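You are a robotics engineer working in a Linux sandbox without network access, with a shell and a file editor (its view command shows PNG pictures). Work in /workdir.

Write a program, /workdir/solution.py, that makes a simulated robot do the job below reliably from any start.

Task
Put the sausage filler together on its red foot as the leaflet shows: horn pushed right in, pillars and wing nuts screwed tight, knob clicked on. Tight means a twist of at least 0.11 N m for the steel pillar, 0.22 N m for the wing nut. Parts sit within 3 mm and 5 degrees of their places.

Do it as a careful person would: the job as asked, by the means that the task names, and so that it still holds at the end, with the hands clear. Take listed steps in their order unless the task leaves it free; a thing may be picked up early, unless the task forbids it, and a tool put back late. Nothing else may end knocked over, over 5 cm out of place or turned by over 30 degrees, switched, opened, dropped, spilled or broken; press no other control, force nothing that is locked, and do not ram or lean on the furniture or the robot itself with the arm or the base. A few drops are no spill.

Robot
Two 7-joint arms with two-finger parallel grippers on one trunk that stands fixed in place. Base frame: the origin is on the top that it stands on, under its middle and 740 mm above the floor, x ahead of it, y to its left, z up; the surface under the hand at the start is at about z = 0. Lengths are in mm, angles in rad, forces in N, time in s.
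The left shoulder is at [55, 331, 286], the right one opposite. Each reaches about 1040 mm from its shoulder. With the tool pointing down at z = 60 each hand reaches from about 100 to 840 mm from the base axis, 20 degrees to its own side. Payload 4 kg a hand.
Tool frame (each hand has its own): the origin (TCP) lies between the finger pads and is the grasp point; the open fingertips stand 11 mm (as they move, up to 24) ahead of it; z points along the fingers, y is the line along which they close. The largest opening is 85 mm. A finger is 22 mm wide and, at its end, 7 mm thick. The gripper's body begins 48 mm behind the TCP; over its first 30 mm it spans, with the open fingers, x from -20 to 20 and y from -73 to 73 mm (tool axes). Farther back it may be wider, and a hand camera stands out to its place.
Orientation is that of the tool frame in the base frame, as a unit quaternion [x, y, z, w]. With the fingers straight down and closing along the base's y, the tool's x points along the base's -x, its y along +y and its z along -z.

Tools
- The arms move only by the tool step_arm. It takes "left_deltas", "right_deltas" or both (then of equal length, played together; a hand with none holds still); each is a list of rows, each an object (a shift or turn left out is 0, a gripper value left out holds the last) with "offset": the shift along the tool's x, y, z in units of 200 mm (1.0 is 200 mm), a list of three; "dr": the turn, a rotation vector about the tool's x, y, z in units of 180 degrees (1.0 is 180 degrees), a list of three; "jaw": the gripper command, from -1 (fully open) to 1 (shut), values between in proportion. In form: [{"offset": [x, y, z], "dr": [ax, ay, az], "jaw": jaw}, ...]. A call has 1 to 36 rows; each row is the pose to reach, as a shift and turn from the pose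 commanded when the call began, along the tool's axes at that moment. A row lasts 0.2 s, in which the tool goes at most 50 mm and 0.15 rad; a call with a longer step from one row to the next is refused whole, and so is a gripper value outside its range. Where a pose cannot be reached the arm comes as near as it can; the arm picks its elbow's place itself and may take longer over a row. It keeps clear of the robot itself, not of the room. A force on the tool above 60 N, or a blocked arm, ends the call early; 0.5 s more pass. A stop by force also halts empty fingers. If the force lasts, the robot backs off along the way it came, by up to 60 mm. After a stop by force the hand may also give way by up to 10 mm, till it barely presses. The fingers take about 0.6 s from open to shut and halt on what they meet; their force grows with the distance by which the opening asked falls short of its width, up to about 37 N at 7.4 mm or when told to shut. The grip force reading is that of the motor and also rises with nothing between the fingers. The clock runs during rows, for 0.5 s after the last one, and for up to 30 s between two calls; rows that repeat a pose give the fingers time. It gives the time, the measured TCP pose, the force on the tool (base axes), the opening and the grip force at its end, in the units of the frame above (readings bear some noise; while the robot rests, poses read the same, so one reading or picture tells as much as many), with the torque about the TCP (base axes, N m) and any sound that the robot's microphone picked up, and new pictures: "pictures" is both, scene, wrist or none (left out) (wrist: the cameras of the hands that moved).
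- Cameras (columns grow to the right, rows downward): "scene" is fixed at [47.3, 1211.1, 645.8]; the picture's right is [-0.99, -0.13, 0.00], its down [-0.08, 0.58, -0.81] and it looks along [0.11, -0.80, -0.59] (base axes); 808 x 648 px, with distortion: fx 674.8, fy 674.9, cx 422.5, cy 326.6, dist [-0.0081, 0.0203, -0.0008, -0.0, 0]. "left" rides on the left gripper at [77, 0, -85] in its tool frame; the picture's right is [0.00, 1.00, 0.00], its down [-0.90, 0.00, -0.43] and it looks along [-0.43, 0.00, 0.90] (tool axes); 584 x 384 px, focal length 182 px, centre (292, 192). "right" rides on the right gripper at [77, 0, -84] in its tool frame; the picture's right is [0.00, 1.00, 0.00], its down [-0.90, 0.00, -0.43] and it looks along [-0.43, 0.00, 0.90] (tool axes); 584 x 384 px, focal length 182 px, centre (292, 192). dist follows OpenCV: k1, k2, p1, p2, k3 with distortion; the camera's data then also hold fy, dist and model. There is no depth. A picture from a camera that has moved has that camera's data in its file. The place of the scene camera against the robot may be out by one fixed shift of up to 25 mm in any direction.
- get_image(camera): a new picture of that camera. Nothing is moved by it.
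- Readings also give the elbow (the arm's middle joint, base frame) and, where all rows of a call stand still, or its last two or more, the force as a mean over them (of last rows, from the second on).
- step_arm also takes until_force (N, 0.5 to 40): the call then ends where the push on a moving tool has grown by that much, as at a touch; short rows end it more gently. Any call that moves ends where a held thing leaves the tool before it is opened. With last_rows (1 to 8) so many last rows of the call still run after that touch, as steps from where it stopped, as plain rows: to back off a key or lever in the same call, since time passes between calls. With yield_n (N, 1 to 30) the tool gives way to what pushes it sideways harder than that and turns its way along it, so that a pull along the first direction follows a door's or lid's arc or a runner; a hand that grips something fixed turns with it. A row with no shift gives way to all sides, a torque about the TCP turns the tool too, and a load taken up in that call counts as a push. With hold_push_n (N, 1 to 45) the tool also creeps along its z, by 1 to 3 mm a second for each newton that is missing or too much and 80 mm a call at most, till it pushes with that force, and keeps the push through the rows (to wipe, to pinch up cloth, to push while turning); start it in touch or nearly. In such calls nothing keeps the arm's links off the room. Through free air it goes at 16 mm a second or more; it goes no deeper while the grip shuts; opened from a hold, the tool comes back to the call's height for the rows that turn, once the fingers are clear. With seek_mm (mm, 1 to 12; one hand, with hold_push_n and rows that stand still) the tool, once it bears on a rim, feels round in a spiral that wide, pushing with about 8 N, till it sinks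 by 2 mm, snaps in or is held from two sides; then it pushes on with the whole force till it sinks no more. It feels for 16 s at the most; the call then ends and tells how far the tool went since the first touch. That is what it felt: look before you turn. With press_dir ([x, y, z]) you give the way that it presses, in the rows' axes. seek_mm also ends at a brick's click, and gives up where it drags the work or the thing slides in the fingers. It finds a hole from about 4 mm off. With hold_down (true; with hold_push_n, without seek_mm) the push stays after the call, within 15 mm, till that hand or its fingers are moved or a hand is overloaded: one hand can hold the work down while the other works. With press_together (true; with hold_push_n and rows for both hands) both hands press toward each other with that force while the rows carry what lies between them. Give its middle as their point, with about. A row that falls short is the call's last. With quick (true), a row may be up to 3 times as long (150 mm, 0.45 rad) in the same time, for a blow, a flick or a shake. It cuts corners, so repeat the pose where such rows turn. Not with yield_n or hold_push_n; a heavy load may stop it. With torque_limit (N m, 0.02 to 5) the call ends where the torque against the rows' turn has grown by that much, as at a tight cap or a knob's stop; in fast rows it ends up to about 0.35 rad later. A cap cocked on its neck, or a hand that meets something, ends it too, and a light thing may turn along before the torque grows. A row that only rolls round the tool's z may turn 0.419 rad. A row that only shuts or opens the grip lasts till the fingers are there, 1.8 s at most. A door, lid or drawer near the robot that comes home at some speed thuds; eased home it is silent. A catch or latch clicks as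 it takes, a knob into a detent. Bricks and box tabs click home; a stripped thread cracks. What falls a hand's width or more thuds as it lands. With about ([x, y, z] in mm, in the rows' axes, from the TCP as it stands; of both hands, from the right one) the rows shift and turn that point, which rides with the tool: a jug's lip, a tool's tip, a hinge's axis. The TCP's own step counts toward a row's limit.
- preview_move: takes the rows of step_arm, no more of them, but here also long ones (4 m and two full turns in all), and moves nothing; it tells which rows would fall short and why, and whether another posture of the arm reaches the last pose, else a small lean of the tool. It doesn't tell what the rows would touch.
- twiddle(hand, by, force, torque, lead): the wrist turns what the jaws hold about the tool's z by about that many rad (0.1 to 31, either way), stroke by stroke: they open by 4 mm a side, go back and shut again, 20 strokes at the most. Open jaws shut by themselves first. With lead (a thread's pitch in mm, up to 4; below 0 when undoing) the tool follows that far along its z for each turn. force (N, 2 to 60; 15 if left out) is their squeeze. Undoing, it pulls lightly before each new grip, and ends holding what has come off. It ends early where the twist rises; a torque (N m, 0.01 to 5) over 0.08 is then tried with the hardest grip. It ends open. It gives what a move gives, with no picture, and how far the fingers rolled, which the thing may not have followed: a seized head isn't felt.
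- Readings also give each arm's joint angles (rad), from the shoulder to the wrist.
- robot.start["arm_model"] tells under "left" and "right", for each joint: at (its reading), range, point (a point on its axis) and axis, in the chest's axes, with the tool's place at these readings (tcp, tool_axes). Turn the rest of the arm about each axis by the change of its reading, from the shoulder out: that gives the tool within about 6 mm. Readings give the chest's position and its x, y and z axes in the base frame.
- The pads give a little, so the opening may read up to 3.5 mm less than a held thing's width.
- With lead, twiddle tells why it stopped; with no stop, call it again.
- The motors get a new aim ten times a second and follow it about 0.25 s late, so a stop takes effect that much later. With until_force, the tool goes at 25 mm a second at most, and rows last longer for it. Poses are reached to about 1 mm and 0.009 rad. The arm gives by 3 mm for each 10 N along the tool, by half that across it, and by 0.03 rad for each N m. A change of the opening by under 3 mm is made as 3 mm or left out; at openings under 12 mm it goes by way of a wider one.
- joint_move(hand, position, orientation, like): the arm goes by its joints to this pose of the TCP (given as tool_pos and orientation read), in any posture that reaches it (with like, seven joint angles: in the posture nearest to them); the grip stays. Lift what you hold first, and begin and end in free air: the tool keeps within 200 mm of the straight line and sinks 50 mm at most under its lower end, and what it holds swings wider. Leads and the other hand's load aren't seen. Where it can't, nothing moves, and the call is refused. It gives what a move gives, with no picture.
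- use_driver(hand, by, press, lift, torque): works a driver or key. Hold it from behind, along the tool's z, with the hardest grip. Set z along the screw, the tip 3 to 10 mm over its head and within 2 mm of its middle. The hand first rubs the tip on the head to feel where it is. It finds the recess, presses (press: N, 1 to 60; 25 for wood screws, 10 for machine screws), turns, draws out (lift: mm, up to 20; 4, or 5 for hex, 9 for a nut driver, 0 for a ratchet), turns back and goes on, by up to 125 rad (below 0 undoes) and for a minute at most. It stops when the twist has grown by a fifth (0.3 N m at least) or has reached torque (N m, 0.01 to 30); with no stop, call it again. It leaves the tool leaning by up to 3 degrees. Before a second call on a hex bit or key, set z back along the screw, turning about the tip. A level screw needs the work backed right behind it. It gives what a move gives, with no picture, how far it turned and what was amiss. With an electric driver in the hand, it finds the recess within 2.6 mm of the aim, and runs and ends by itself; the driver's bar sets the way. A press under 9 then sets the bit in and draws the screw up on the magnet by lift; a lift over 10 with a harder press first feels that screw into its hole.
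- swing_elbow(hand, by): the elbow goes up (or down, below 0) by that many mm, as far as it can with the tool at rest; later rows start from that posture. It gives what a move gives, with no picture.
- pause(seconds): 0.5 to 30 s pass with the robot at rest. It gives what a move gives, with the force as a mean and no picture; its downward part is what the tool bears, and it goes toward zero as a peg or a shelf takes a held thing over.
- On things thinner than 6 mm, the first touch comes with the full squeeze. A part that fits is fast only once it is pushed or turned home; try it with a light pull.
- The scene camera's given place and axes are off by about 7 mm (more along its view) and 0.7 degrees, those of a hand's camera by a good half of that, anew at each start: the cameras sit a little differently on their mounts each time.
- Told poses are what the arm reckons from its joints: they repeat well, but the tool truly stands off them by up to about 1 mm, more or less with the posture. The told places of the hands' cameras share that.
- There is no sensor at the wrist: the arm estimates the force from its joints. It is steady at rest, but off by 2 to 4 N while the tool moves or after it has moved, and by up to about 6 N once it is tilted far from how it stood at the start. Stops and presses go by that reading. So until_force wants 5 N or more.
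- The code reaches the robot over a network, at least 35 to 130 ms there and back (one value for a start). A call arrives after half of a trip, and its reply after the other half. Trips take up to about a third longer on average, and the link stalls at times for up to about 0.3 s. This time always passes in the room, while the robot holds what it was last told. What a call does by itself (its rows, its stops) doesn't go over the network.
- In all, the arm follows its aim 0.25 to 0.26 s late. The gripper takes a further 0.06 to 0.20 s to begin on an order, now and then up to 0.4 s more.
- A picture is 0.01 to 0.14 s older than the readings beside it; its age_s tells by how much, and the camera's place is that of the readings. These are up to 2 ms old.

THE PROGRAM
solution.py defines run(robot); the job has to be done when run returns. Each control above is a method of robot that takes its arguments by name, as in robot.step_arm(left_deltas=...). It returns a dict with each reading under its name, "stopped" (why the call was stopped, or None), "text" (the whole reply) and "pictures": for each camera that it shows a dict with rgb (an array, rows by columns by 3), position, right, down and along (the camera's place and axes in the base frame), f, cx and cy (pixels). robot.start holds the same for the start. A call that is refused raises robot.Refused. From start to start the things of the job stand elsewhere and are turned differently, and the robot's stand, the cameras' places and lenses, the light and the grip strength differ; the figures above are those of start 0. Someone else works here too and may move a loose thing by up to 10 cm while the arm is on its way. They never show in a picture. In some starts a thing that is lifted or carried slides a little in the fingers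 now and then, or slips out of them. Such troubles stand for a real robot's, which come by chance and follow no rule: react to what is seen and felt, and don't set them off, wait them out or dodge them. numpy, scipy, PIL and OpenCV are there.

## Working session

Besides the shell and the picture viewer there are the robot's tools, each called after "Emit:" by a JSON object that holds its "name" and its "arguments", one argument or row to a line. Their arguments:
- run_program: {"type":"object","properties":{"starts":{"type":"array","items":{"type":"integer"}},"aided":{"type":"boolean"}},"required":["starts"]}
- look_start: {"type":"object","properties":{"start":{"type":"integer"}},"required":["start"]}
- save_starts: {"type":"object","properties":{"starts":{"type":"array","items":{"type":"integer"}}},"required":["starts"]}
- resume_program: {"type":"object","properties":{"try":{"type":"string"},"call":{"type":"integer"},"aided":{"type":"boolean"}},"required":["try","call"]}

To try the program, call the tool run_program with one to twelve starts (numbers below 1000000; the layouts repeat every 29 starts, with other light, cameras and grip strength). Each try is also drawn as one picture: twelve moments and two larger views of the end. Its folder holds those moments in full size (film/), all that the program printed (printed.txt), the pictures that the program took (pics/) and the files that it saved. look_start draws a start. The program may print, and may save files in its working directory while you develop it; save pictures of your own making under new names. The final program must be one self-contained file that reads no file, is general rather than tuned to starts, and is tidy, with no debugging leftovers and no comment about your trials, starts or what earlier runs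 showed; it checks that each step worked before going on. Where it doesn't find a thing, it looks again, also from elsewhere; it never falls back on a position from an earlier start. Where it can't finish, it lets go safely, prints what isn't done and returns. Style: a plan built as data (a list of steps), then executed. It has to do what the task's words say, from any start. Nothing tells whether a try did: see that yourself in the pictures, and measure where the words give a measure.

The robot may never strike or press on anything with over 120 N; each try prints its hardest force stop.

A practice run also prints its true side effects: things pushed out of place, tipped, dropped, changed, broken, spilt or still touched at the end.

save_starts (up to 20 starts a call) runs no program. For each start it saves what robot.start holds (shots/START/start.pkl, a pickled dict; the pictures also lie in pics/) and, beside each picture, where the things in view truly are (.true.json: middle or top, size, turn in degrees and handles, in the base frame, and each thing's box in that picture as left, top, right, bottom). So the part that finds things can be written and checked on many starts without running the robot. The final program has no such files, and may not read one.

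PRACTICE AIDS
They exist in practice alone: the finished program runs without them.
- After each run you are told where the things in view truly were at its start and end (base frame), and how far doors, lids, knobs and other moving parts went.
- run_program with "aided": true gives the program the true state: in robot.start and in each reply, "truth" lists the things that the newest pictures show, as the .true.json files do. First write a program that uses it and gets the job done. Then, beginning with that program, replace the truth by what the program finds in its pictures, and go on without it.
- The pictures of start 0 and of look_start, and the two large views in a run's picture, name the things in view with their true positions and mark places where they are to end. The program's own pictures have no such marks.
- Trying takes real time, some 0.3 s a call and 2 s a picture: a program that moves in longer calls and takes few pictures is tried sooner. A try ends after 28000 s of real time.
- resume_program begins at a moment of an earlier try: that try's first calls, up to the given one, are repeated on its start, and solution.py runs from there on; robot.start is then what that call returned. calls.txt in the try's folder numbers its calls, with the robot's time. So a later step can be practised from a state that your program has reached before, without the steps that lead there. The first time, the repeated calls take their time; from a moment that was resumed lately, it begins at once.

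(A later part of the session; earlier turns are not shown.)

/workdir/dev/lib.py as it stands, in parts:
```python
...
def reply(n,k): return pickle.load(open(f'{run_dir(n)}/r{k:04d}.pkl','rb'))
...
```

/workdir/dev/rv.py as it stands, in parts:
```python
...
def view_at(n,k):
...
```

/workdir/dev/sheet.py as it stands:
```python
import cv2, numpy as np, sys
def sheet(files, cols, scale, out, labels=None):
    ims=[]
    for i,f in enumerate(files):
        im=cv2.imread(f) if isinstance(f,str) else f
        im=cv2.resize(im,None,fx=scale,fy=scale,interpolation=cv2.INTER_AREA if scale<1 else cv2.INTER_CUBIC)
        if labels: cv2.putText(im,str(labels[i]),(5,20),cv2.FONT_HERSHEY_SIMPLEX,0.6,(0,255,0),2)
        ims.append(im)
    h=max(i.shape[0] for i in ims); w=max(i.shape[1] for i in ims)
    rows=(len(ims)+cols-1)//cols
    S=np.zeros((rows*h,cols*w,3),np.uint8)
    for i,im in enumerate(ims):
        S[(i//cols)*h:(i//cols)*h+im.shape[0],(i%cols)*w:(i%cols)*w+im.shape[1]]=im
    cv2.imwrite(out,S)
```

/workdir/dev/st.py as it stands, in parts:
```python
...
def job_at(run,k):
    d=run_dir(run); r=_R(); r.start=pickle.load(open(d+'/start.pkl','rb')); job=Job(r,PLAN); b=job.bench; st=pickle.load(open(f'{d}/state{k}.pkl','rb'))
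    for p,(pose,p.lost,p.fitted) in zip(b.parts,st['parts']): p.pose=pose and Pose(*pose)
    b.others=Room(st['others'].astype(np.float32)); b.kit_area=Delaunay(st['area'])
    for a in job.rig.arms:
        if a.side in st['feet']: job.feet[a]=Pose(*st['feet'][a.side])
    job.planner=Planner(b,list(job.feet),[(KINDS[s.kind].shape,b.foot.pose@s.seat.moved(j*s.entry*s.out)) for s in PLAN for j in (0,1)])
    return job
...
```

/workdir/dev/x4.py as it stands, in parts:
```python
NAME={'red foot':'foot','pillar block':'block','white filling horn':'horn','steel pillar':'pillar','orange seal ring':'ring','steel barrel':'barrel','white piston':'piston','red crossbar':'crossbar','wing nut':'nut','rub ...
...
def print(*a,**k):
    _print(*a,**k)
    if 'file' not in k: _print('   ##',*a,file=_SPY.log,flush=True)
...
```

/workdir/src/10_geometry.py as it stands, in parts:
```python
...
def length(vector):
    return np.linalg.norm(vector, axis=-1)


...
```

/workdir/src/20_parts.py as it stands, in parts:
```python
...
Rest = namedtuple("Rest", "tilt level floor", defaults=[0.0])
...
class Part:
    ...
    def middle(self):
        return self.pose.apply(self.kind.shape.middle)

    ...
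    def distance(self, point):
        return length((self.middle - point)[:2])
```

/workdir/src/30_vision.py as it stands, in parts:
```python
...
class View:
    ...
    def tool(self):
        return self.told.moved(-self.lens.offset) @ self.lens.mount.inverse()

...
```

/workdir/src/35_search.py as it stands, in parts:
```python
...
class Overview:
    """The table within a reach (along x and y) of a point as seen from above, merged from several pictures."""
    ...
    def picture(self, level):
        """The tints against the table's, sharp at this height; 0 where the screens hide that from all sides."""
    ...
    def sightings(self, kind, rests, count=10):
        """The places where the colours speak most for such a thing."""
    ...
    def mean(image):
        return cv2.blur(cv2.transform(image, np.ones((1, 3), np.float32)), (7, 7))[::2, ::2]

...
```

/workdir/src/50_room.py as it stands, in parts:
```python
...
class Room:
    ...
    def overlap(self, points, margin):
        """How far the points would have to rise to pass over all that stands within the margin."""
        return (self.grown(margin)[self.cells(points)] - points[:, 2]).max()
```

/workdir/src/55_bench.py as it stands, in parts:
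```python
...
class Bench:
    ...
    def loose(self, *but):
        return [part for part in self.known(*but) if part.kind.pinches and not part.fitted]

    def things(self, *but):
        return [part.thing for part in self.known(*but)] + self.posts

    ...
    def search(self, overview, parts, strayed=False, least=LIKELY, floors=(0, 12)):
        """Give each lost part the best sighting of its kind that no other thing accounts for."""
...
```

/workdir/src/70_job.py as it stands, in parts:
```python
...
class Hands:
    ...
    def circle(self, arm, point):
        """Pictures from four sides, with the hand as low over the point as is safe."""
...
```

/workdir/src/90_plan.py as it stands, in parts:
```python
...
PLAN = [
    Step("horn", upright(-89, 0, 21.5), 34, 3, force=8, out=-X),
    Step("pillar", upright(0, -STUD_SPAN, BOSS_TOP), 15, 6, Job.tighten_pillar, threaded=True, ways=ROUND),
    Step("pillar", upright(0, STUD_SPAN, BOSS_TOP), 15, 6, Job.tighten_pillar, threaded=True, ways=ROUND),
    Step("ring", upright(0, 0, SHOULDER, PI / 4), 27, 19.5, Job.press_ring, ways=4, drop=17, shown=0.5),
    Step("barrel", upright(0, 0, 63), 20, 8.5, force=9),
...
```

```bash
cd /workdir && cat dev/chain.py; grep -nE 'nut' runs/074_start321/spy.txt | grep -E 'take|##|truth|search' | cut -c1-220 | head -70
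```

```text
# every rest of every kind, at a few open places: is there a chain of moves to the seat?
from st import *
import time
run=sys.argv[1]; only=sys.argv[2:] 
for k,step in enumerate(PLAN):
    if k and PLAN[k-1].kind==step.kind or only and step.kind not in only: continue
    for ri,rest in enumerate(KINDS[step.kind].rests):
        if ri==0 or rest.floor: continue
        for yaw in (0.3,2.0):
            job=job_at(run,k); pl=job.planner
            part=[p for p in job.bench.loose() if p.kind.name==step.kind][0]; kind=part.kind
            part.pose=list(pl.set_downs(part,[rest]))[0]; part.pose=part.pose.nudged(np.r_[0,0,0,yaw*Z],kind.shape.middle)
            out=[]; t=time.time()
            for _ in range(6):
                try: m=pl.unblocked_move([part],step)
                except Trouble: out.append('NO'); break
                out.append(f"{m.part.kind.name[:2]}:{m.arm.side[0]}{np.degrees(m.grip.tilt):.0f}>{np.degrees(np.arccos(np.clip(m.end.R[2,2],-1,1))):.0f}"); m.part.pose=m.end
                if m.fits: break
            print(step.kind,ri,yaw,out,f'{time.time()-t:.0f}s',flush=True)
362:   # > take nut right tilt 0 fits True [401.59 146.49   0.  ]->[ 310.29 -192.01  168.  ]
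377:   ## nut: the nut is not where it was
393:   # search nut (array([353., 191.,  10.]), 'err [-0.62 -0.3  -0.75] yaw 33.7/-146.0 tilt 0.0/0 z0 [0.0, 21.0]')
394:   # truth {'name': 'wing nut', 'centre': [223.0, 109.0, 11.0], 'size': [38.0, 18.0, 21.0], 'yaw': -56.0, 'tilt': 0, 'foot_top_z': [0.0, 21.0]}
395:   # truth {'name': 'wing nut', 'centre': [354.0, 191.0, 11.0], 'size': [38.0, 18.0, 21.0], 'yaw': -146.0, 'tilt': 0, 'foot_top_z': [0.0, 21.0]}
396:   # > take nut right tilt 0 fits True [223.43 109.25   0.  ]->[ 310.29 -192.01  168.  ]
419:   ## nut: test drop
437:   # search nut (array([ 378., -350.,    9.]), 'err [-0.81  0.55  1.1 ] yaw 155.4/-28.0 tilt 90.0/90 z0 [-7.0, 23.0]')
438:   # truth {'name': 'wing nut', 'centre': [379.0, -351.0, 8.0], 'size': [38.0, 18.0, 21.0], 'yaw': -28.0, 'tilt': 90, 'foot_top_z': [-7.0, 23.0]}
439:   # truth {'name': 'wing nut', 'centre': [354.0, 191.0, 11.0], 'size': [38.0, 18.0, 21.0], 'yaw': -146.0, 'tilt': 0, 'foot_top_z': [0.0, 21.0]}
440:   # > take nut left tilt 15 fits False [353.38 190.7    0.  ]->[370.    69.99   0.  ]
476:   # > take nut left tilt 0 fits True [370.    69.99   0.  ]->[ 310.29 -192.01  168.  ]
498:   ## nut: test drop
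516:   # search nut (array([ 468., -342.,    9.]), 'err [-1.31  0.85  1.1 ] yaw -33.2/-33.0 tilt 90.0/90 z0 [-7.0, 23.0]')
517:   # truth {'name': 'wing nut', 'centre': [379.0, -351.0, 8.0], 'size': [38.0, 18.0, 21.0], 'yaw': -28.0, 'tilt': 90, 'foot_top_z': [-7.0, 23.0]}
518:   # truth {'name': 'wing nut', 'centre': [469.0, -343.0, 8.0], 'size': [38.0, 18.0, 21.0], 'yaw': -33.0, 'tilt': 90, 'foot_top_z': [-7.0, 23.0]}
519:   # > take nut left tilt 45 fits False [ 373.93 -359.77    9.1 ]->[ 440.   -230.01    0.  ]
535:   ## nut: the grip on the nut reads 0.0 mm
555:   # search nut (array([ 383., -351.,    9.]), 'err [0.41 0.66 1.1 ] yaw 134.2/-47.0 tilt 90.0/125 z0 [-6.0, 21.0]')
556:   # truth {'name': 'wing nut', 'centre': [383.0, -352.0, 8.0], 'size': [38.0, 18.0, 21.0], 'yaw': -47.0, 'tilt': 125, 'foot_top_z': [-6.0, 21.0]}
557:   # truth {'name': 'wing nut', 'centre': [469.0, -343.0, 8.0], 'size': [38.0, 18.0, 21.0], 'yaw': -33.0, 'tilt': 90, 'foot_top_z': [-7.0, 23.0]}
558:   # > take nut right tilt 60 fits False [ 473.43 -334.31    9.1 ]->[ 440.   -240.01    0.  ]
573:   ## nut: the grip on the nut reads 24.1 mm
591:   # search nut (array([ 466., -347.,    9.]), 'err [ 0.08 -0.61  1.1 ] yaw -44.9/-45.0 tilt 90.0/125 z0 [-6.0, 21.0]')
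592:   # truth {'name': 'wing nut', 'centre': [383.0, -352.0, 8.0], 'size': [38.0, 18.0, 21.0], 'yaw': -47.0, 'tilt': 125, 'foot_top_z': [-6.0, 21.0]}
593:   # truth {'name': 'wing nut', 'centre': [466.0, -346.0, 8.0], 'size': [38.0, 18.0, 21.0], 'yaw': -45.0, 'tilt': 125, 'foot_top_z': [-6.0, 21.0]}
594:   # > take nut right tilt 30 fits False [ 473.32 -339.35    9.1 ]->[ 440.   -240.01    0.  ]
628:   # > take nut right tilt 0 fits True [ 440.   -240.01    0.  ]->[ 310.29 -192.01  168.  ]
697:   # search nut LOST
699:   # truth {'name': 'wing nut', 'centre': [383.0, -352.0, 8.0], 'size': [38.0, 18.0, 21.0], 'yaw': -47.0, 'tilt': 125, 'foot_top_z': [-6.0, 21.0]}
700:   # truth {'name': 'wing nut', 'centre': [310.0, -192.0, 184.0], 'size': [38.0, 18.0, 21.0], 'yaw': -127.0, 'tilt': 0, 'foot_top_z': [173.0, 194.0]}
701:   ## nut: done
703:   # > take nut right tilt 60 fits False [ 376.02 -359.18    9.1 ]->[400.    19.99   0.  ]
719:   ## nut: the grip on the nut reads 26.0 mm
736:   # search nut (array([ 375., -351.,   10.]), 'err [-2.66 -2.1   2.25] yaw -31.7/-38.0 tilt 180.0/125 z0 [-6.0, 21.0]')
737:   # truth {'name': 'wing nut', 'centre': [378.0, -349.0, 8.0], 'size': [38.0, 18.0, 21.0], 'yaw': -38.0, 'tilt': 125, 'foot_top_z': [-6.0, 21.0]}
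738:   # truth {'name': 'wing nut', 'centre': [310.0, -192.0, 184.0], 'size': [38.0, 18.0, 21.0], 'yaw': -127.0, 'tilt': 0, 'foot_top_z': [173.0, 194.0]}
739:   # > take nut left tilt 135 fits False [ 375.34 -351.1    20.5 ]->[ 440.   -249.76    9.1 ]
757:   ## nut: the grip on the nut reads 0.0 mm
776:   # search nut (array([ 379., -363.,    9.]), 'err [0.81 0.4  1.1 ] yaw 107.9/-71.0 tilt 90.0/125 z0 [-6.0, 21.0]')
777:   # truth {'name': 'wing nut', 'centre': [378.0, -363.0, 8.0], 'size': [38.0, 18.0, 21.0], 'yaw': -71.0, 'tilt': 125, 'foot_top_z': [-6.0, 21.0]}
778:   # truth {'name': 'wing nut', 'centre': [310.0, -192.0, 184.0], 'size': [38.0, 18.0, 21.0], 'yaw': -127.0, 'tilt': 0, 'foot_top_z': [173.0, 194.0]}
779:   # > take nut right tilt 60 fits False [ 369.05 -365.75    9.1 ]->[400.    19.99   0.  ]
794:   ## nut: the part slipped out of the fingers
810:   # search nut (array([ 364., -367.,   22.]), 'err [-2.5  -1.6  14.25] yaw 106.5/-79.0 tilt 0.0/125 z0 [-6.0, 21.0]')
811:   # truth {'name': 'wing nut', 'centre': [367.0, -365.0, 8.0], 'size': [38.0, 18.0, 21.0], 'yaw': -79.0, 'tilt': 125, 'foot_top_z': [-6.0, 21.0]}
812:   # truth {'name': 'wing nut', 'centre': [310.0, -192.0, 184.0], 'size': [38.0, 18.0, 21.0], 'yaw': -127.0, 'tilt': 0, 'foot_top_z': [173.0, 194.0]}
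813:   # > take nut right tilt 0 fits True [ 364.5 -366.6   12. ]->[310.51 -68.01 168.  ]
827:   ## nut: the grip on the nut reads 0.0 mm
843:   # search nut (array([ 367., -364.,    9.]), 'err [0.4  0.62 1.1 ] yaw 102.6/-79.0 tilt 90.0/125 z0 [-6.0, 21.0]')
844:   # truth {'name': 'wing nut', 'centre': [367.0, -365.0, 8.0], 'size': [38.0, 18.0, 21.0], 'yaw': -79.0, 'tilt': 125, 'foot_top_z': [-6.0, 21.0]}
845:   # truth {'name': 'wing nut', 'centre': [310.0, -192.0, 184.0], 'size': [38.0, 18.0, 21.0], 'yaw': -127.0, 'tilt': 0, 'foot_top_z': [173.0, 194.0]}
846:   # > take nut right tilt 60 fits False [ 357.4  -366.63    9.1 ]->[400.    19.99   0.  ]
861:   ## nut: the grip on the nut reads 0.0 mm
877:   # search nut (array([ 357., -367.,    9.]), 'err [0.78 0.91 1.1 ] yaw 105.0/-75.0 tilt 90.0/125 z0 [-6.0, 21.0]')
878:   # truth {'name': 'wing nut', 'centre': [356.0, -368.0, 8.0], 'size': [38.0, 18.0, 21.0], 'yaw': -75.0, 'tilt': 125, 'foot_top_z': [-6.0, 21.0]}
879:   # truth {'name': 'wing nut', 'centre': [310.0, -192.0, 184.0], 'size': [38.0, 18.0, 21.0], 'yaw': -127.0, 'tilt': 0, 'foot_top_z': [173.0, 194.0]}
880:   # > take nut right tilt 60 fits False [ 346.88 -369.75    9.1 ]->[400.    19.99   0.  ]
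895:   ## nut: the grip on the nut reads 0.0 mm
911:   # search nut (array([ 347., -371.,    9.]), 'err [0.03 0.07 1.1 ] yaw 113.4/-67.0 tilt 90.0/125 z0 [-6.0, 21.0]')
912:   # truth {'name': 'wing nut', 'centre': [347.0, -371.0, 8.0], 'size': [38.0, 18.0, 21.0], 'yaw': -67.0, 'tilt': 125, 'foot_top_z': [-6.0, 21.0]}
913:   # truth {'name': 'wing nut', 'centre': [310.0, -192.0, 184.0], 'size': [38.0, 18.0, 21.0], 'yaw': -127.0, 'tilt': 0, 'foot_top_z': [173.0, 194.0]}
914:   # > take nut right tilt 45 fits False [ 337.62 -375.      9.1 ]->[400.    19.99   0.  ]
947:   ## nut: the nut did not come down as meant
964:   # search nut (array([394.,  23.,  10.]), 'err [-0.63  0.03 -0.75] yaw 55.7/-124.0 tilt 0.0/0 z0 [0.0, 21.0]')
965:   # truth {'name': 'wing nut', 'centre': [395.0, 23.0, 11.0], 'size': [38.0, 18.0, 21.0], 'yaw': -124.0, 'tilt': 0, 'foot_top_z': [0.0, 21.0]}
966:   # truth {'name': 'wing nut', 'centre': [310.0, -192.0, 184.0], 'size': [38.0, 18.0, 21.0], 'yaw': -127.0, 'tilt': 0, 'foot_top_z': [173.0, 194.0]}
967:   # > take nut left tilt 0 fits True [394.37  23.03   0.  ]->[310.51 -68.01 168.  ]
992:   ## nut: test drop
1011:   # search nut (array([371., -61.,  10.]), 'err [-0.82 -0.28 -0.75] yaw 60.1/60.0 tilt 0.0/0 z0 [0.0, 21.0]')
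```

```bash
cd /workdir && cat dev/lr.py; cat dev/rv.py; cat dev/st.py; sed -n '1200,$p' runs/074_start321/spy.txt | grep -nE 'get_image|STEP|look_round|sweep' | cut -c1-80 | tail -70 | head -30; cat src/35_search.py
```

```text
"""replay all look_rounds of harness runs with the step's part lost; lr.py half near|far [run prefix]"""
from lib import *
import re,time,rv
from st import job_at
half,near=int(sys.argv[1]),sys.argv[2]=='near'; pre=sys.argv[3:] or ['04[4-9]','05','06']
cases=[]
for d in sorted(sum((glob.glob(f'/workdir/runs/{p}*') for p in pre),[])):
    if not os.path.exists(d+'/spy.txt'): continue
    L=open(d+'/spy.txt').read().split('\n'); k=None; seen=set()
    for i,l in enumerate(L):
        m=re.search(r'STEP (\d+)',l)
        if m: k=int(m.group(1))
        if '> look_round' in l and k is not None:
            ims=[int(x.split()[0]) for x in L[i:i+22] if ' get_image ' in x][:4]
            if len(ims)==4: cases.append((os.path.basename(d).replace('_start',':'),k,ims))
last={}
for n,(run,k,ims) in enumerate(cases):
    if sum(map(ord,run))%2!=half: continue
    try: job=job_at(run,k); V=[rv.view_at(run,j) for j in ims]
    except Exception as e: continue
    b=job.bench; views=[v for v,_ in V]; T={(t['name'],tuple(np.round(t['centre'],-1))):t for _,tt in V for t in tt or []}.values()
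    point=np.mean([v.tool.p for v in views],0); step=PLAN[k]
    if (b.foot.distance(point)<130)!=near: continue
    st=pickle.load(open(f'{run_dir(run)}/state{k}.pkl','rb'))
    if 'first' not in st: continue
    b.first_places=[Part(KINDS[n],Pose(*p)) for n,p in st['first']]
    d0=run_dir(run)
    src=re.search(r"RESUME=\('([^']+)'",open(d0+'/solution.py').read()); d0=src.group(1) if src else d0
    r0=os.path.basename(d0).replace('_start',':')
    try: b.survey=[rv.view_at(r0,int(os.path.basename(f)[1:5]))[0] for f in sorted(glob.glob(d0+'/r0*.pkl'))[:32]]
    except Exception: continue
    ts=[t for t in T if rv.NAME.get(t['name'])==step.kind]
    ts=[t for t in ts if not any(p.fitted and p.kind.name==step.kind and p.distance(np.array(t['centre']))<5 for p in b.parts)]
    for p in b.loose():
        mine=[t for t in T if rv.NAME.get(t['name'])==p.kind.name]
        if mine and min(length(p.middle-t['centre']) for t in mine)>8 and p.kind.name!=step.kind: p.lost=True; p.pose=None
    own=[p for p in b.loose() if p.kind.name==step.kind]
    if not own or not ts: continue
    part=max(own,key=lambda p:min(length(p.middle-t['centre']) for t in ts))
    tr=max(ts,key=lambda t:min(length(p.middle-t['centre']) for p in own))
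    if length(part.middle-tr['centre'])<5: continue
    key=(run,k); c=np.array(tr['centre'])
    if key in last and length(last[key]-c)<3: continue
    last[key]=c
    part.lost=True; part.pose=None
    job.arm=next((a for a in job.feet),None)
    job.circle=lambda arm,pt:views
    if os.environ.get('K') and step.kind not in os.environ['K']: continue
    t=time.time(); job.look_round(point,step)
    print(run,k,step.kind,ims[0],'truth',c,tr.get('tilt'),'rel',(c-b.foot.pose.p).round(),'d',round(length((c-point)[:2])),'->','LOST' if part.lost else (round(float(length(part.middle-c)),1),round(float(np.degrees(np.arccos(np.clip(part.pose.R[2,2],-1,1)))))),round(time.time()-t),'s',flush=True)
from lib import *
NAME={'pillar block':'block','white filling horn':'horn','steel pillar':'pillar','orange seal ring':'ring','steel barrel':'barrel','white piston':'piston','red crossbar':'crossbar','wing nut':'nut','rubber buffer':'buffer','wooden push knob':'knob'}
import re
def view_at(n,k):
    d=run_dir(n); r=reply(n,k); side,p=list(r['pictures'].items())[0]
    st=pickle.load(open(sorted(glob.glob(d+'/state*.pkl'))[-1],'rb')); e,s=st['lens'][side=='right']
    lens=Lens(); lens.error=e
    for t,c in s: lens.note(Pose(*t),Pose(*c))
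    w=85
    for l in open(d+'/spy.txt'):
        m=re.match(r'(\d+) .* w=([\d.]+)',l)
        if m and int(m.group(1))<k: w=float(m.group(2))
    cam=Pose(np.array(p['position'],float),Rotation.from_matrix(np.c_[p['right'],p['down'],p['along']]).as_matrix())
    return View(p,lens,cam.moved(-lens.offset)@lens.mount.inverse(),w),r.get('truth')
def true_pose(T,name,near=None):
    ts=[t for t in T if NAME.get(t['name'])==name]; t=ts[0] if near is None else min(ts,key=lambda t:length(np.subtract(t['centre'][:2],near)))
    yaw=np.radians(t['yaw']+90*(name in('horn','pillar'))); sh=KINDS[name].shape; p=upright(0,0,0,yaw)
    return p.moved(t['centre']-p.apply(sh.middle))
from lib import *
import time
class _R:
    Refused=KeyError
def job_at(run,k):
    d=run_dir(run); r=_R(); r.start=pickle.load(open(d+'/start.pkl','rb')); job=Job(r,PLAN); b=job.bench; st=pickle.load(open(f'{d}/state{k}.pkl','rb'))
    for p,(pose,p.lost,p.fitted) in zip(b.parts,st['parts']): p.pose=pose and Pose(*pose)
    b.others=Room(st['others'].astype(np.float32)); b.kit_area=Delaunay(st['area'])
    for a in job.rig.arms:
        if a.side in st['feet']: job.feet[a]=Pose(*st['feet'][a.side])
    job.planner=Planner(b,list(job.feet),[(KINDS[s.kind].shape,b.foot.pose@s.seat.moved(j*s.entry*s.out)) for s in PLAN for j in (0,1)])
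    return job
def mapimg(job,xs=(-50,620),half=450,z=1):
    R=job.bench.room(extra=job.bench.posts).heights; y=int(job.bench.foot.pose.p[1]); ys=(y-half,y+half)
    h=R[int((xs[0]+300)/2):int((xs[1]+300)/2),int((ys[0]+1300)/2):int((ys[1]+1300)/2)][::-1,::-1]
    im=cv2.applyColorMap(np.clip(h*1.2+20,0,255).astype(np.uint8),cv2.COLORMAP_JET); im[h<0]=40
    for x in range(0,750,100): cv2.putText(im,str(x),(0,int((xs[1]-x)/2)),0,0.35,(255,255,255))
    for y in range(-900,1000,100): cv2.putText(im,str(y),(int((ys[1]-y)/2)-8,12),0,0.35,(255,255,255))
    return im
def why(job,part):
    pl=job.planner; room=job.bench.room(part,extra=job.bench.posts); rows=[]
    for arm,g in product(pl.arms,grips(part.kind,pl.play)):
        for pose in part.kind.alike(part.pose):
            t=pose@g.tool
            if is_feasible(t):
                pts=t.apply(reach_points(g))
                if pts[:,2].min()>1: rows.append((arm.side[0],part.kind.pinches.index(g.pinch),round(np.degrees(g.tilt)),round(arm.slack(t),2),round(room.overlap(pts,2)),round(pl.effort(arm,g,pose,room),1)))
    return rows
7:721 None get_image {'camera': 'right'}   taken
13:725 None get_image {'camera': 'right'}   taken
28:734 None get_image {'camera': 'right'}   taken
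41:740 None get_image {'camera': 'right'}   taken
47:744 None get_image {'camera': 'right'}   taken
59:   # > look_round 
64:753 None get_image {'camera': 'right'}   taken
66:755 None get_image {'camera': 'right'}   taken
68:757 None get_image {'camera': 'right'}   taken
70:759 None get_image {'camera': 'right'}   taken
76:761 None get_image {'camera': 'right'}   taken
82:765 None get_image {'camera': 'right'}   taken
97:774 None get_image {'camera': 'right'}   taken
112:782 None get_image {'camera': 'right'}   taken
115:   # =========== STEP 10 knob at spy call 782
120:786 None get_image {'camera': 'right'}   taken
126:790 None get_image {'camera': 'right'}   taken
142:   # > look_round 
147:802 None get_image {'camera': 'right'}   taken
149:804 None get_image {'camera': 'right'}   taken
151:806 None get_image {'camera': 'right'}   taken
153:808 None get_image {'camera': 'right'}   taken
167:814 None get_image {'camera': 'left'}   taken
169:816 None get_image {'camera': 'left'}   taken
171:818 None get_image {'camera': 'left'}   taken
173:820 None get_image {'camera': 'left'}   taken
175:822 None get_image {'camera': 'left'}   taken
177:824 None get_image {'camera': 'left'}   taken
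179:826 None get_image {'camera': 'left'}   taken
181:828 None get_image {'camera': 'left'}   taken
# ------------------------------------------------------------------ finding things

PIXEL, RIM = 2.0, 80.0
TALLEST = 290.0
SHADE = np.array([-0.75, 0.3, 0.1])
RED_SHARE = np.array([0, 0.84, -0.72])  # gives 1 for the tint of the red parts, and no more than 0 for the others

Sighting = namedtuple("Sighting", "rating part")


def locate(kind, pose, views, reaches, screens=(), spread=ON_TABLE):
    """Fit a thing that is at rest, in the pictures that were taken nearest to it."""
    nearest = sorted(views, key=lambda view: length(view.camera().apply(100 * Z) - pose.p))[:5]
    spread = spread * (1, 1, 1, 1, 1, not kind.is_round(pose))
    return fit(kind.shape, pose, nearest, spread, reaches, about=kind.shape.middle, screens=screens)


def sketch(kind, pose):
    """The thing's tints as seen from straight above, with shade round it and in its deep holes."""
    half = int(length(pose.apply(kind.shape.corners)[:, :2]).max() / PIXEL) + 11
    image = np.zeros((4 * (2 * half + 1), 4 * (2 * half + 1), 3), np.float32)
    pieces = [(solid, 4 * (pose.apply(solid.corners)[:, :2] / PIXEL + half) + 1.5) for solid in kind.shape.solids]
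    for _, pixels in pieces:
        paint(image, pixels, 0.7 * SHADE)
    image = cv2.GaussianBlur(image, (0, 0), 12)
    for solid, pixels in pieces:
        deep = np.ptp(solid.corners[:, 0]) < 3 * solid.corners[:, 2].max()
        paint(image, pixels, kind.tint if solid.opaque else deep * np.maximum(kind.tint + SHADE, -0.6))
    image = cv2.resize(image, None, fx=0.25, fy=0.25, interpolation=cv2.INTER_AREA)
    return np.dstack([cv2.GaussianBlur(image[..., 0], (0, 0), 0.7), cv2.GaussianBlur(image[..., 1:], (0, 0), 1.5)])


class Overview:
    """The table within a reach (along x and y) of a point as seen from above, merged from several pictures."""

    def __init__(self, views, centre, reach, screens=()):
        self.views = views
        self.pieces = [pose.apply(solid.corners) for shape, pose in screens for solid in shape.solids]
        self.xs, self.ys = np.meshgrid(*[c + np.arange(-r - RIM, r + RIM, PIXEL) for c, r in zip(centre, reach)])

    def picture(self, level):
        """The tints against the table's, sharp at this height; 0 where the screens hide that from all sides."""
        xs, ys = self.xs, self.ys
        to_table = np.c_[PIXEL * X, PIXEL * Y, [xs[0, 0], ys[0, 0], 1]]
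        table = np.median([view.tints[20:200:9, 200:380:9] for view in self.views], axis=(0, 1, 2))
        total, weights = 1e-6 * table, 1e-6
        for view in self.views:
            (x, y, z), clear = view.camera().p, view.clear.copy()
            for corners in self.pieces:
                if corners[:, 2].max() > level + 10 and view.camera().inverse().apply(corners)[:, 2].min() > 10:
                    paint(clear, view.project(corners), 0)
            to_view = view.from_level(level) @ to_table
            tints, clear = [warp(image, to_view, xs.shape[::-1]) for image in (view.tints, clear)]
            steepness = 1 / (1 + np.float32(((xs - x) ** 2 + (ys - y) ** 2) / (z - level) ** 2))
            weight = (clear * steepness ** 6)[..., None]
            total, weights = total + weight * tints, weights + weight
        return total / weights - table

    @staticmethod
    def likeness(picture, stencil):
        """For each pixel, how well the tints round it agree with the stencil."""
        window = grow(np.float32(length(stencil) > 0.3 * length(stencil).max()), 7)
        window /= window.sum()
        stencil = stencil - np.tensordot(window, stencil)
        strength = np.sqrt((window * length(stencil) ** 2).sum())
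        variance = cv2.filter2D((picture ** 2).sum(2), -1, window) - (cv2.filter2D(picture, -1, window) ** 2).sum(2)
        agreement = sum(cv2.filter2D(picture[..., k], -1, window * stencil[..., k] / strength) for k in range(3))
        return agreement / np.sqrt(np.maximum(variance, 0) + (0.4 * strength) ** 2)

    def sightings(self, kind, rests, count=10):
        """The places where the colours speak most for such a thing."""
        rim = round(RIM / PIXEL)
        within = np.pad(np.ones(np.subtract(self.xs.shape, 2 * rim), bool), rim)
        for rest in rests:
            lying = kind.resting(rest)
            period, radius = 2 * PI / len(kind.alike(lying)), length(lying.apply(kind.shape.corners)[:, :2]).max()
            step = period if kind.is_round(lying) else min(0.3, 9 / radius)
            poses = [upright(0, 0, 0, yaw) @ lying for yaw in np.arange(0, period, step)]
            picture = self.picture(rest.level)
            if self.pieces and kind.tint is not RED:
                picture -= np.maximum(picture @ RED_SHARE, 0)[..., None] * RED
            scores = np.array([self.likeness(picture, sketch(kind, pose)) for pose in poses], np.float32)
            best = scores.max(0)
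            peaks = zip(*np.nonzero((best == grow(best, 3)) & (best > 0.1) & within))
            for peak in sorted(peaks, key=lambda peak: -best[peak])[:count]:
                pose = poses[scores[:, *peak].argmax()].moved([self.xs[peak], self.ys[peak], 0])
                yield Sighting(best[peak], Part(kind, pose))


def relief(view, neighbours):
    """Points of the room that this picture and its neighbours agree on."""
    def detail(of):
        fine = (of.tints - cv2.GaussianBlur(of.tints, (0, 0), 2.5)) * np.float32([2, 0.7, 0.7])
        return fine * (1 - grow(1 - of.clear, 4))[..., None]

    def mean(image):
        return cv2.blur(cv2.transform(image, np.ones((1, 3), np.float32)), (7, 7))[::2, ::2]

    left, width, height = 60, 464, 288
    from_crop = np.c_[X, Y, [left, 0, 1]]
    own, others = detail(view)[:height, left:left + width], [detail(other) for other in neighbours]
    eye, energy = view.camera().p, mean(own ** 2) + 0.002
    parallax = view.focal * max(length(other.camera().p - eye) for other in neighbours)
    levels = eye[2] - parallax / np.arange(parallax / (eye[2] + 25), parallax / max(eye[2] - TALLEST, 110))
    scores = []
    for z in levels:
        to_level = np.linalg.inv(view.from_level(z)) @ from_crop
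        warped = [warp(image, other.from_level(z) @ to_level, (width, height))
                  for image, other in zip(others, neighbours)]
        scores.append(np.min([2 * mean(own * image) / (energy + mean(image ** 2)) for image in warped], axis=0))
    scores, numbers = np.array(scores), np.arange(len(levels))
    best, level = scores.max(0), scores.argmax(0)
    rival = np.where(np.abs(numbers[:, None, None] - level) > 3, scores, 0).max(0)
    rows, columns = np.nonzero((best > 0.7) & (rival < best - 0.2) & (level > 0) & (level < numbers[-1]))
    below, at, above = [scores[level[rows, columns] + k, rows, columns] for k in (-1, 0, 1)]
    z = np.interp(level[rows, columns] + 0.5 * (below - above) / (below - 2 * at + above - 1e-9), numbers, levels)
    rays = np.c_[(2 * np.c_[columns + left / 2, rows] - view.centre) / view.focal, np.ones(len(z))] @ view.camera().R.T
    return eye + rays * ((z - eye[2]) / rays[:, 2])[:, None]
```

```bash
cd /workdir/dev && cat ps.py; cat > k1.py <<'E'
from lib import *
import rv,time
from st import job_at
run='074:321'; job=job_at(run,10); b=job.bench
V=[rv.view_at(run,j) for j in (802,804,806,808)]; views=[v for v,_ in V]
point=np.mean([v.tool.p for v in views],0)
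part=b.parts[-1]; part.lost=True; part.pose=None
ov=Overview(views,point,(230,230),b.things())
pic=ov.picture(20)
im=np.clip(128+150*np.dstack([pic[...,0]-pic[...,2],pic[...,0],pic[...,0]+pic[...,1]]),0,255).astype(np.uint8)
im=cv2.resize(im,None,fx=2,fy=2)
cv2.circle(im,(int((491-ov.xs[0,0])),int((-168-ov.ys[0,0]))),35,(0,0,255),1)
rows=[np.hstack([rv.reply(run,j)['pictures']['right']['rgb'][...,::-1] for j in p]) for p in ((802,804),(806,808))]
sheet=np.vstack(rows); im=np.pad(im,((0,sheet.shape[0]-im.shape[0]),(0,0),(0,0)))
cv2.imwrite('out/k1.png',np.hstack([sheet,im]))
for s in ov.sightings(part.kind,part.kind.rests[2:],count=30):
    print(round(float(s.rating),2),s.part.middle.round(), round(float(b.others.overlap(s.part.middle[None],0))))
E
python3 k1.py
```

```text
import sys,glob,cv2,numpy as np
n,s=sys.argv[1].split(':'); d=glob.glob(f'/workdir/runs/{int(n):03d}_start{s}')[0]
ims=[]
for k in sys.argv[2].split(','):
    f=glob.glob(f'{d}/pics/{int(k):03d}_[lr]*.png')[0]; im=cv2.imread(f)[40:330,130:450]
    im=cv2.resize((255*(im/255.)**0.7).astype(np.uint8),None,fx=2,fy=2,interpolation=cv2.INTER_CUBIC); cv2.putText(im,k,(5,20),0,0.7,(0,255,0),2); ims.append(im)
while len(ims)%3: ims.append(0*ims[0])
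cv2.imwrite('/workdir/dev/out/ps.png',np.vstack([np.hstack(ims[i:i+3]) for i in range(0,len(ims),3)]))
0.44 [243.  47.  19.] -119
0.43 [129. -83.  19.] -119
0.4 [87. 77. 19.] -119
0.4 [ 499. -331.   19.] -119
0.38 [ 421. -203.   19.] -119
0.38 [261.  31.  19.] -119
0.38 [201. -25.  19.] -119
0.36 [  83. -153.   19.] -119
0.36 [ 309. -147.   19.] -119
0.36 [181.   1.  19.] -119
0.35 [ 419. -263.   19.] -119
0.35 [ 281. -129.   19.] -119
0.35 [ 535. -245.   19.] -119
0.34 [419.   5.  19.] -119
0.33 [ 309. -113.   19.] -119
0.33 [419. -15.  19.] -119
0.32 [507.  87.  19.] 71
0.32 [ 231. -129.   19.] -119
0.32 [ 415. -151.   19.] -119
0.31 [  95. -313.   19.] -119
0.31 [  87. -307.   19.] -119
0.31 [  85. -299.   19.] -119
0.3 [189. -81.  19.] -119
0.3 [501. -71.  19.] 11
0.3 [193.  95.  19.] -119
0.3 [129.   9.  19.] -119
0.3 [125.  -3.  19.] -119
0.3 [ 325. -125.   19.] -119
0.29 [ 245. -231.   19.] -119
0.29 [295. -15.  19.] -119
```

View /workdir/dev/out/k1.png

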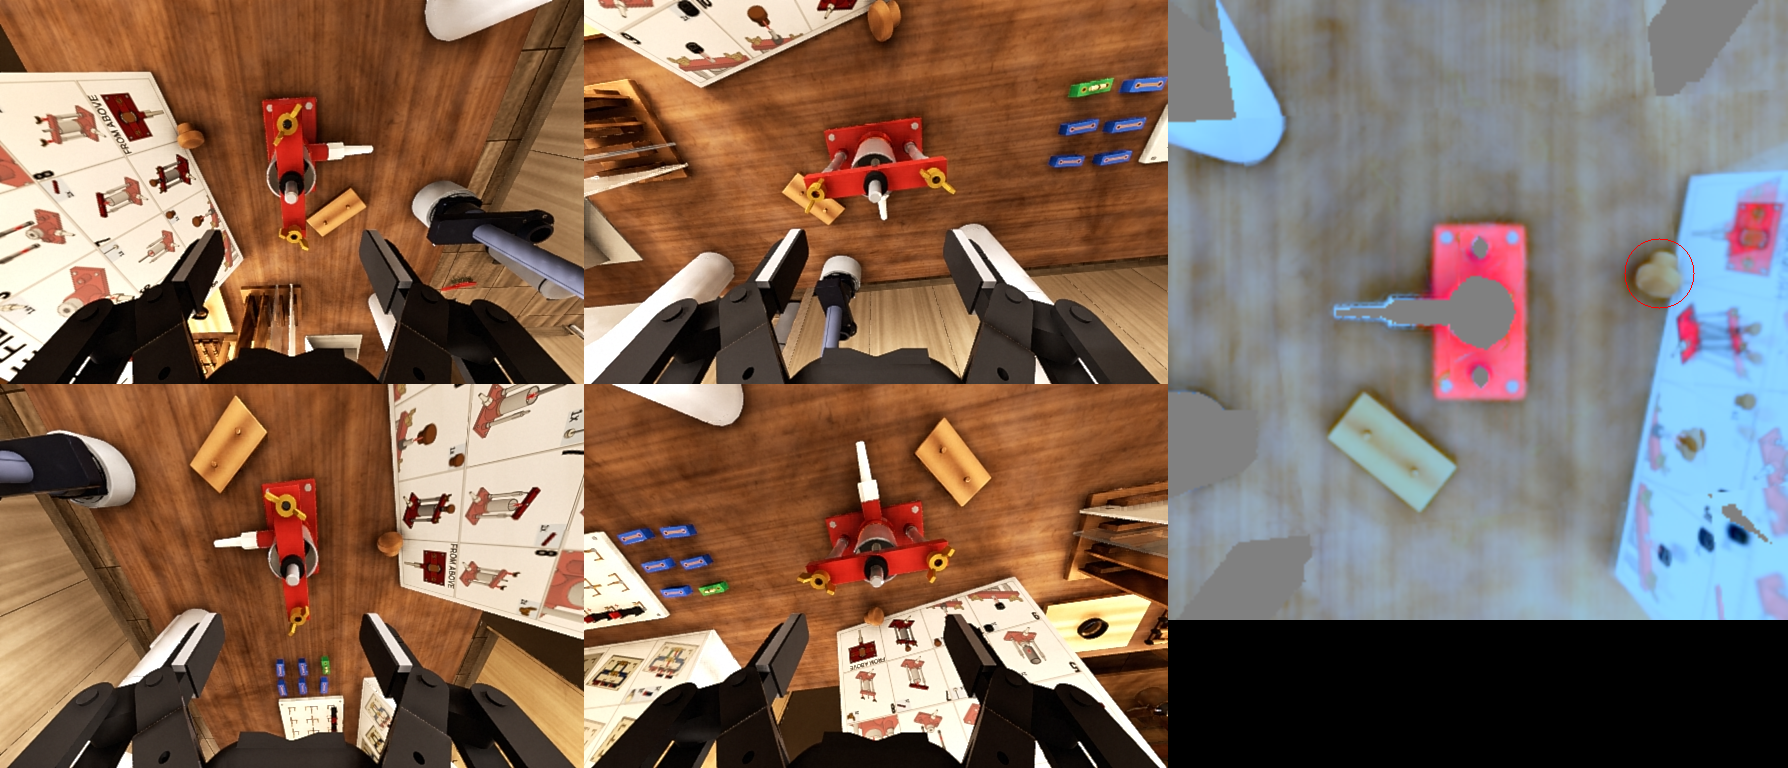

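```bash
cd /workdir/dev && cat > k2.py <<'E'
"""colour sightings only: rank and score at the true place, for several keyings"""
from lib import *
import re,time,rv
from st import job_at
half=int(sys.argv[1]); pre=['04[4-9]','05','06','074']
cases=[]
for d in sorted(sum((glob.glob(f'/workdir/runs/{p}*') for p in pre),[])):
    if not os.path.exists(d+'/spy.txt'): continue
    L=open(d+'/spy.txt').read().split('\n'); k=None
    for i,l in enumerate(L):
        m=re.search(r'STEP (\d+)',l)
        if m: k=int(m.group(1))
        if '> look_round' in l and k is not None:
            ims=[int(x.split()[0]) for x in L[i:i+22] if ' get_image ' in x][:4]
            if len(ims)==4: cases.append((os.path.basename(d).replace('_start',':'),k,ims))
last={}; out=[]
for n,(run,k,ims) in enumerate(cases):
    if sum(map(ord,run))%2!=half: continue
    try: job=job_at(run,k); V=[rv.view_at(run,j) for j in ims]
    except Exception as e: continue
    b=job.bench; views=[v for v,_ in V]; T={(t['name'],tuple(np.round(t['centre'],-1))):t for _,tt in V for t in tt or []}.values()
    point=np.mean([v.tool.p for v in views],0); step=PLAN[k]
    ts=[t for t in T if rv.NAME.get(t['name'])==step.kind]
    ts=[t for t in ts if not any(p.fitted and p.kind.name==step.kind and p.distance(np.array(t['centre']))<5 for p in b.parts)]
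    own=[p for p in b.loose() if p.kind.name==step.kind]
    if not own or not ts: continue
    part=max(own,key=lambda p:min(length(p.middle-t['centre']) for t in ts))
    tr=max(ts,key=lambda t:min(length(p.middle-t['centre']) for p in own))
    if length(part.middle-tr['centre'])<5: continue
    key=(run,k); c=np.array(tr['centre'])
    if key in last and length(last[key]-c)<3: continue
    last[key]=c
    if np.abs(c-point)[:2].max()>225 or c[2]>80 or c[2]<0: continue
    part.lost=True; part.pose=None
    ov=Overview(views,point,(230,230),b.things())
    out.append(dict(run=run,k=k,im=ims[0],kind=step.kind,c=c,tilt=tr.get('tilt'),xs=ov.xs,ys=ov.ys,pics={r.level:np.float32(ov.picture(r.level)) for r in list(part.kind.rests)+[Rest(0,9)]*(step.kind=='nut')}))
pickle.dump(out,open(f'out/k2_{half}.pkl','wb')); print(len(out))
E
(time python3 k2.py 0 & time python3 k2.py 1; wait) 2>&1 | grep -v '^$' | grep -vE 'user|sys'
```

```text
26
real	0m16.821s
67
real	2m34.358s
```

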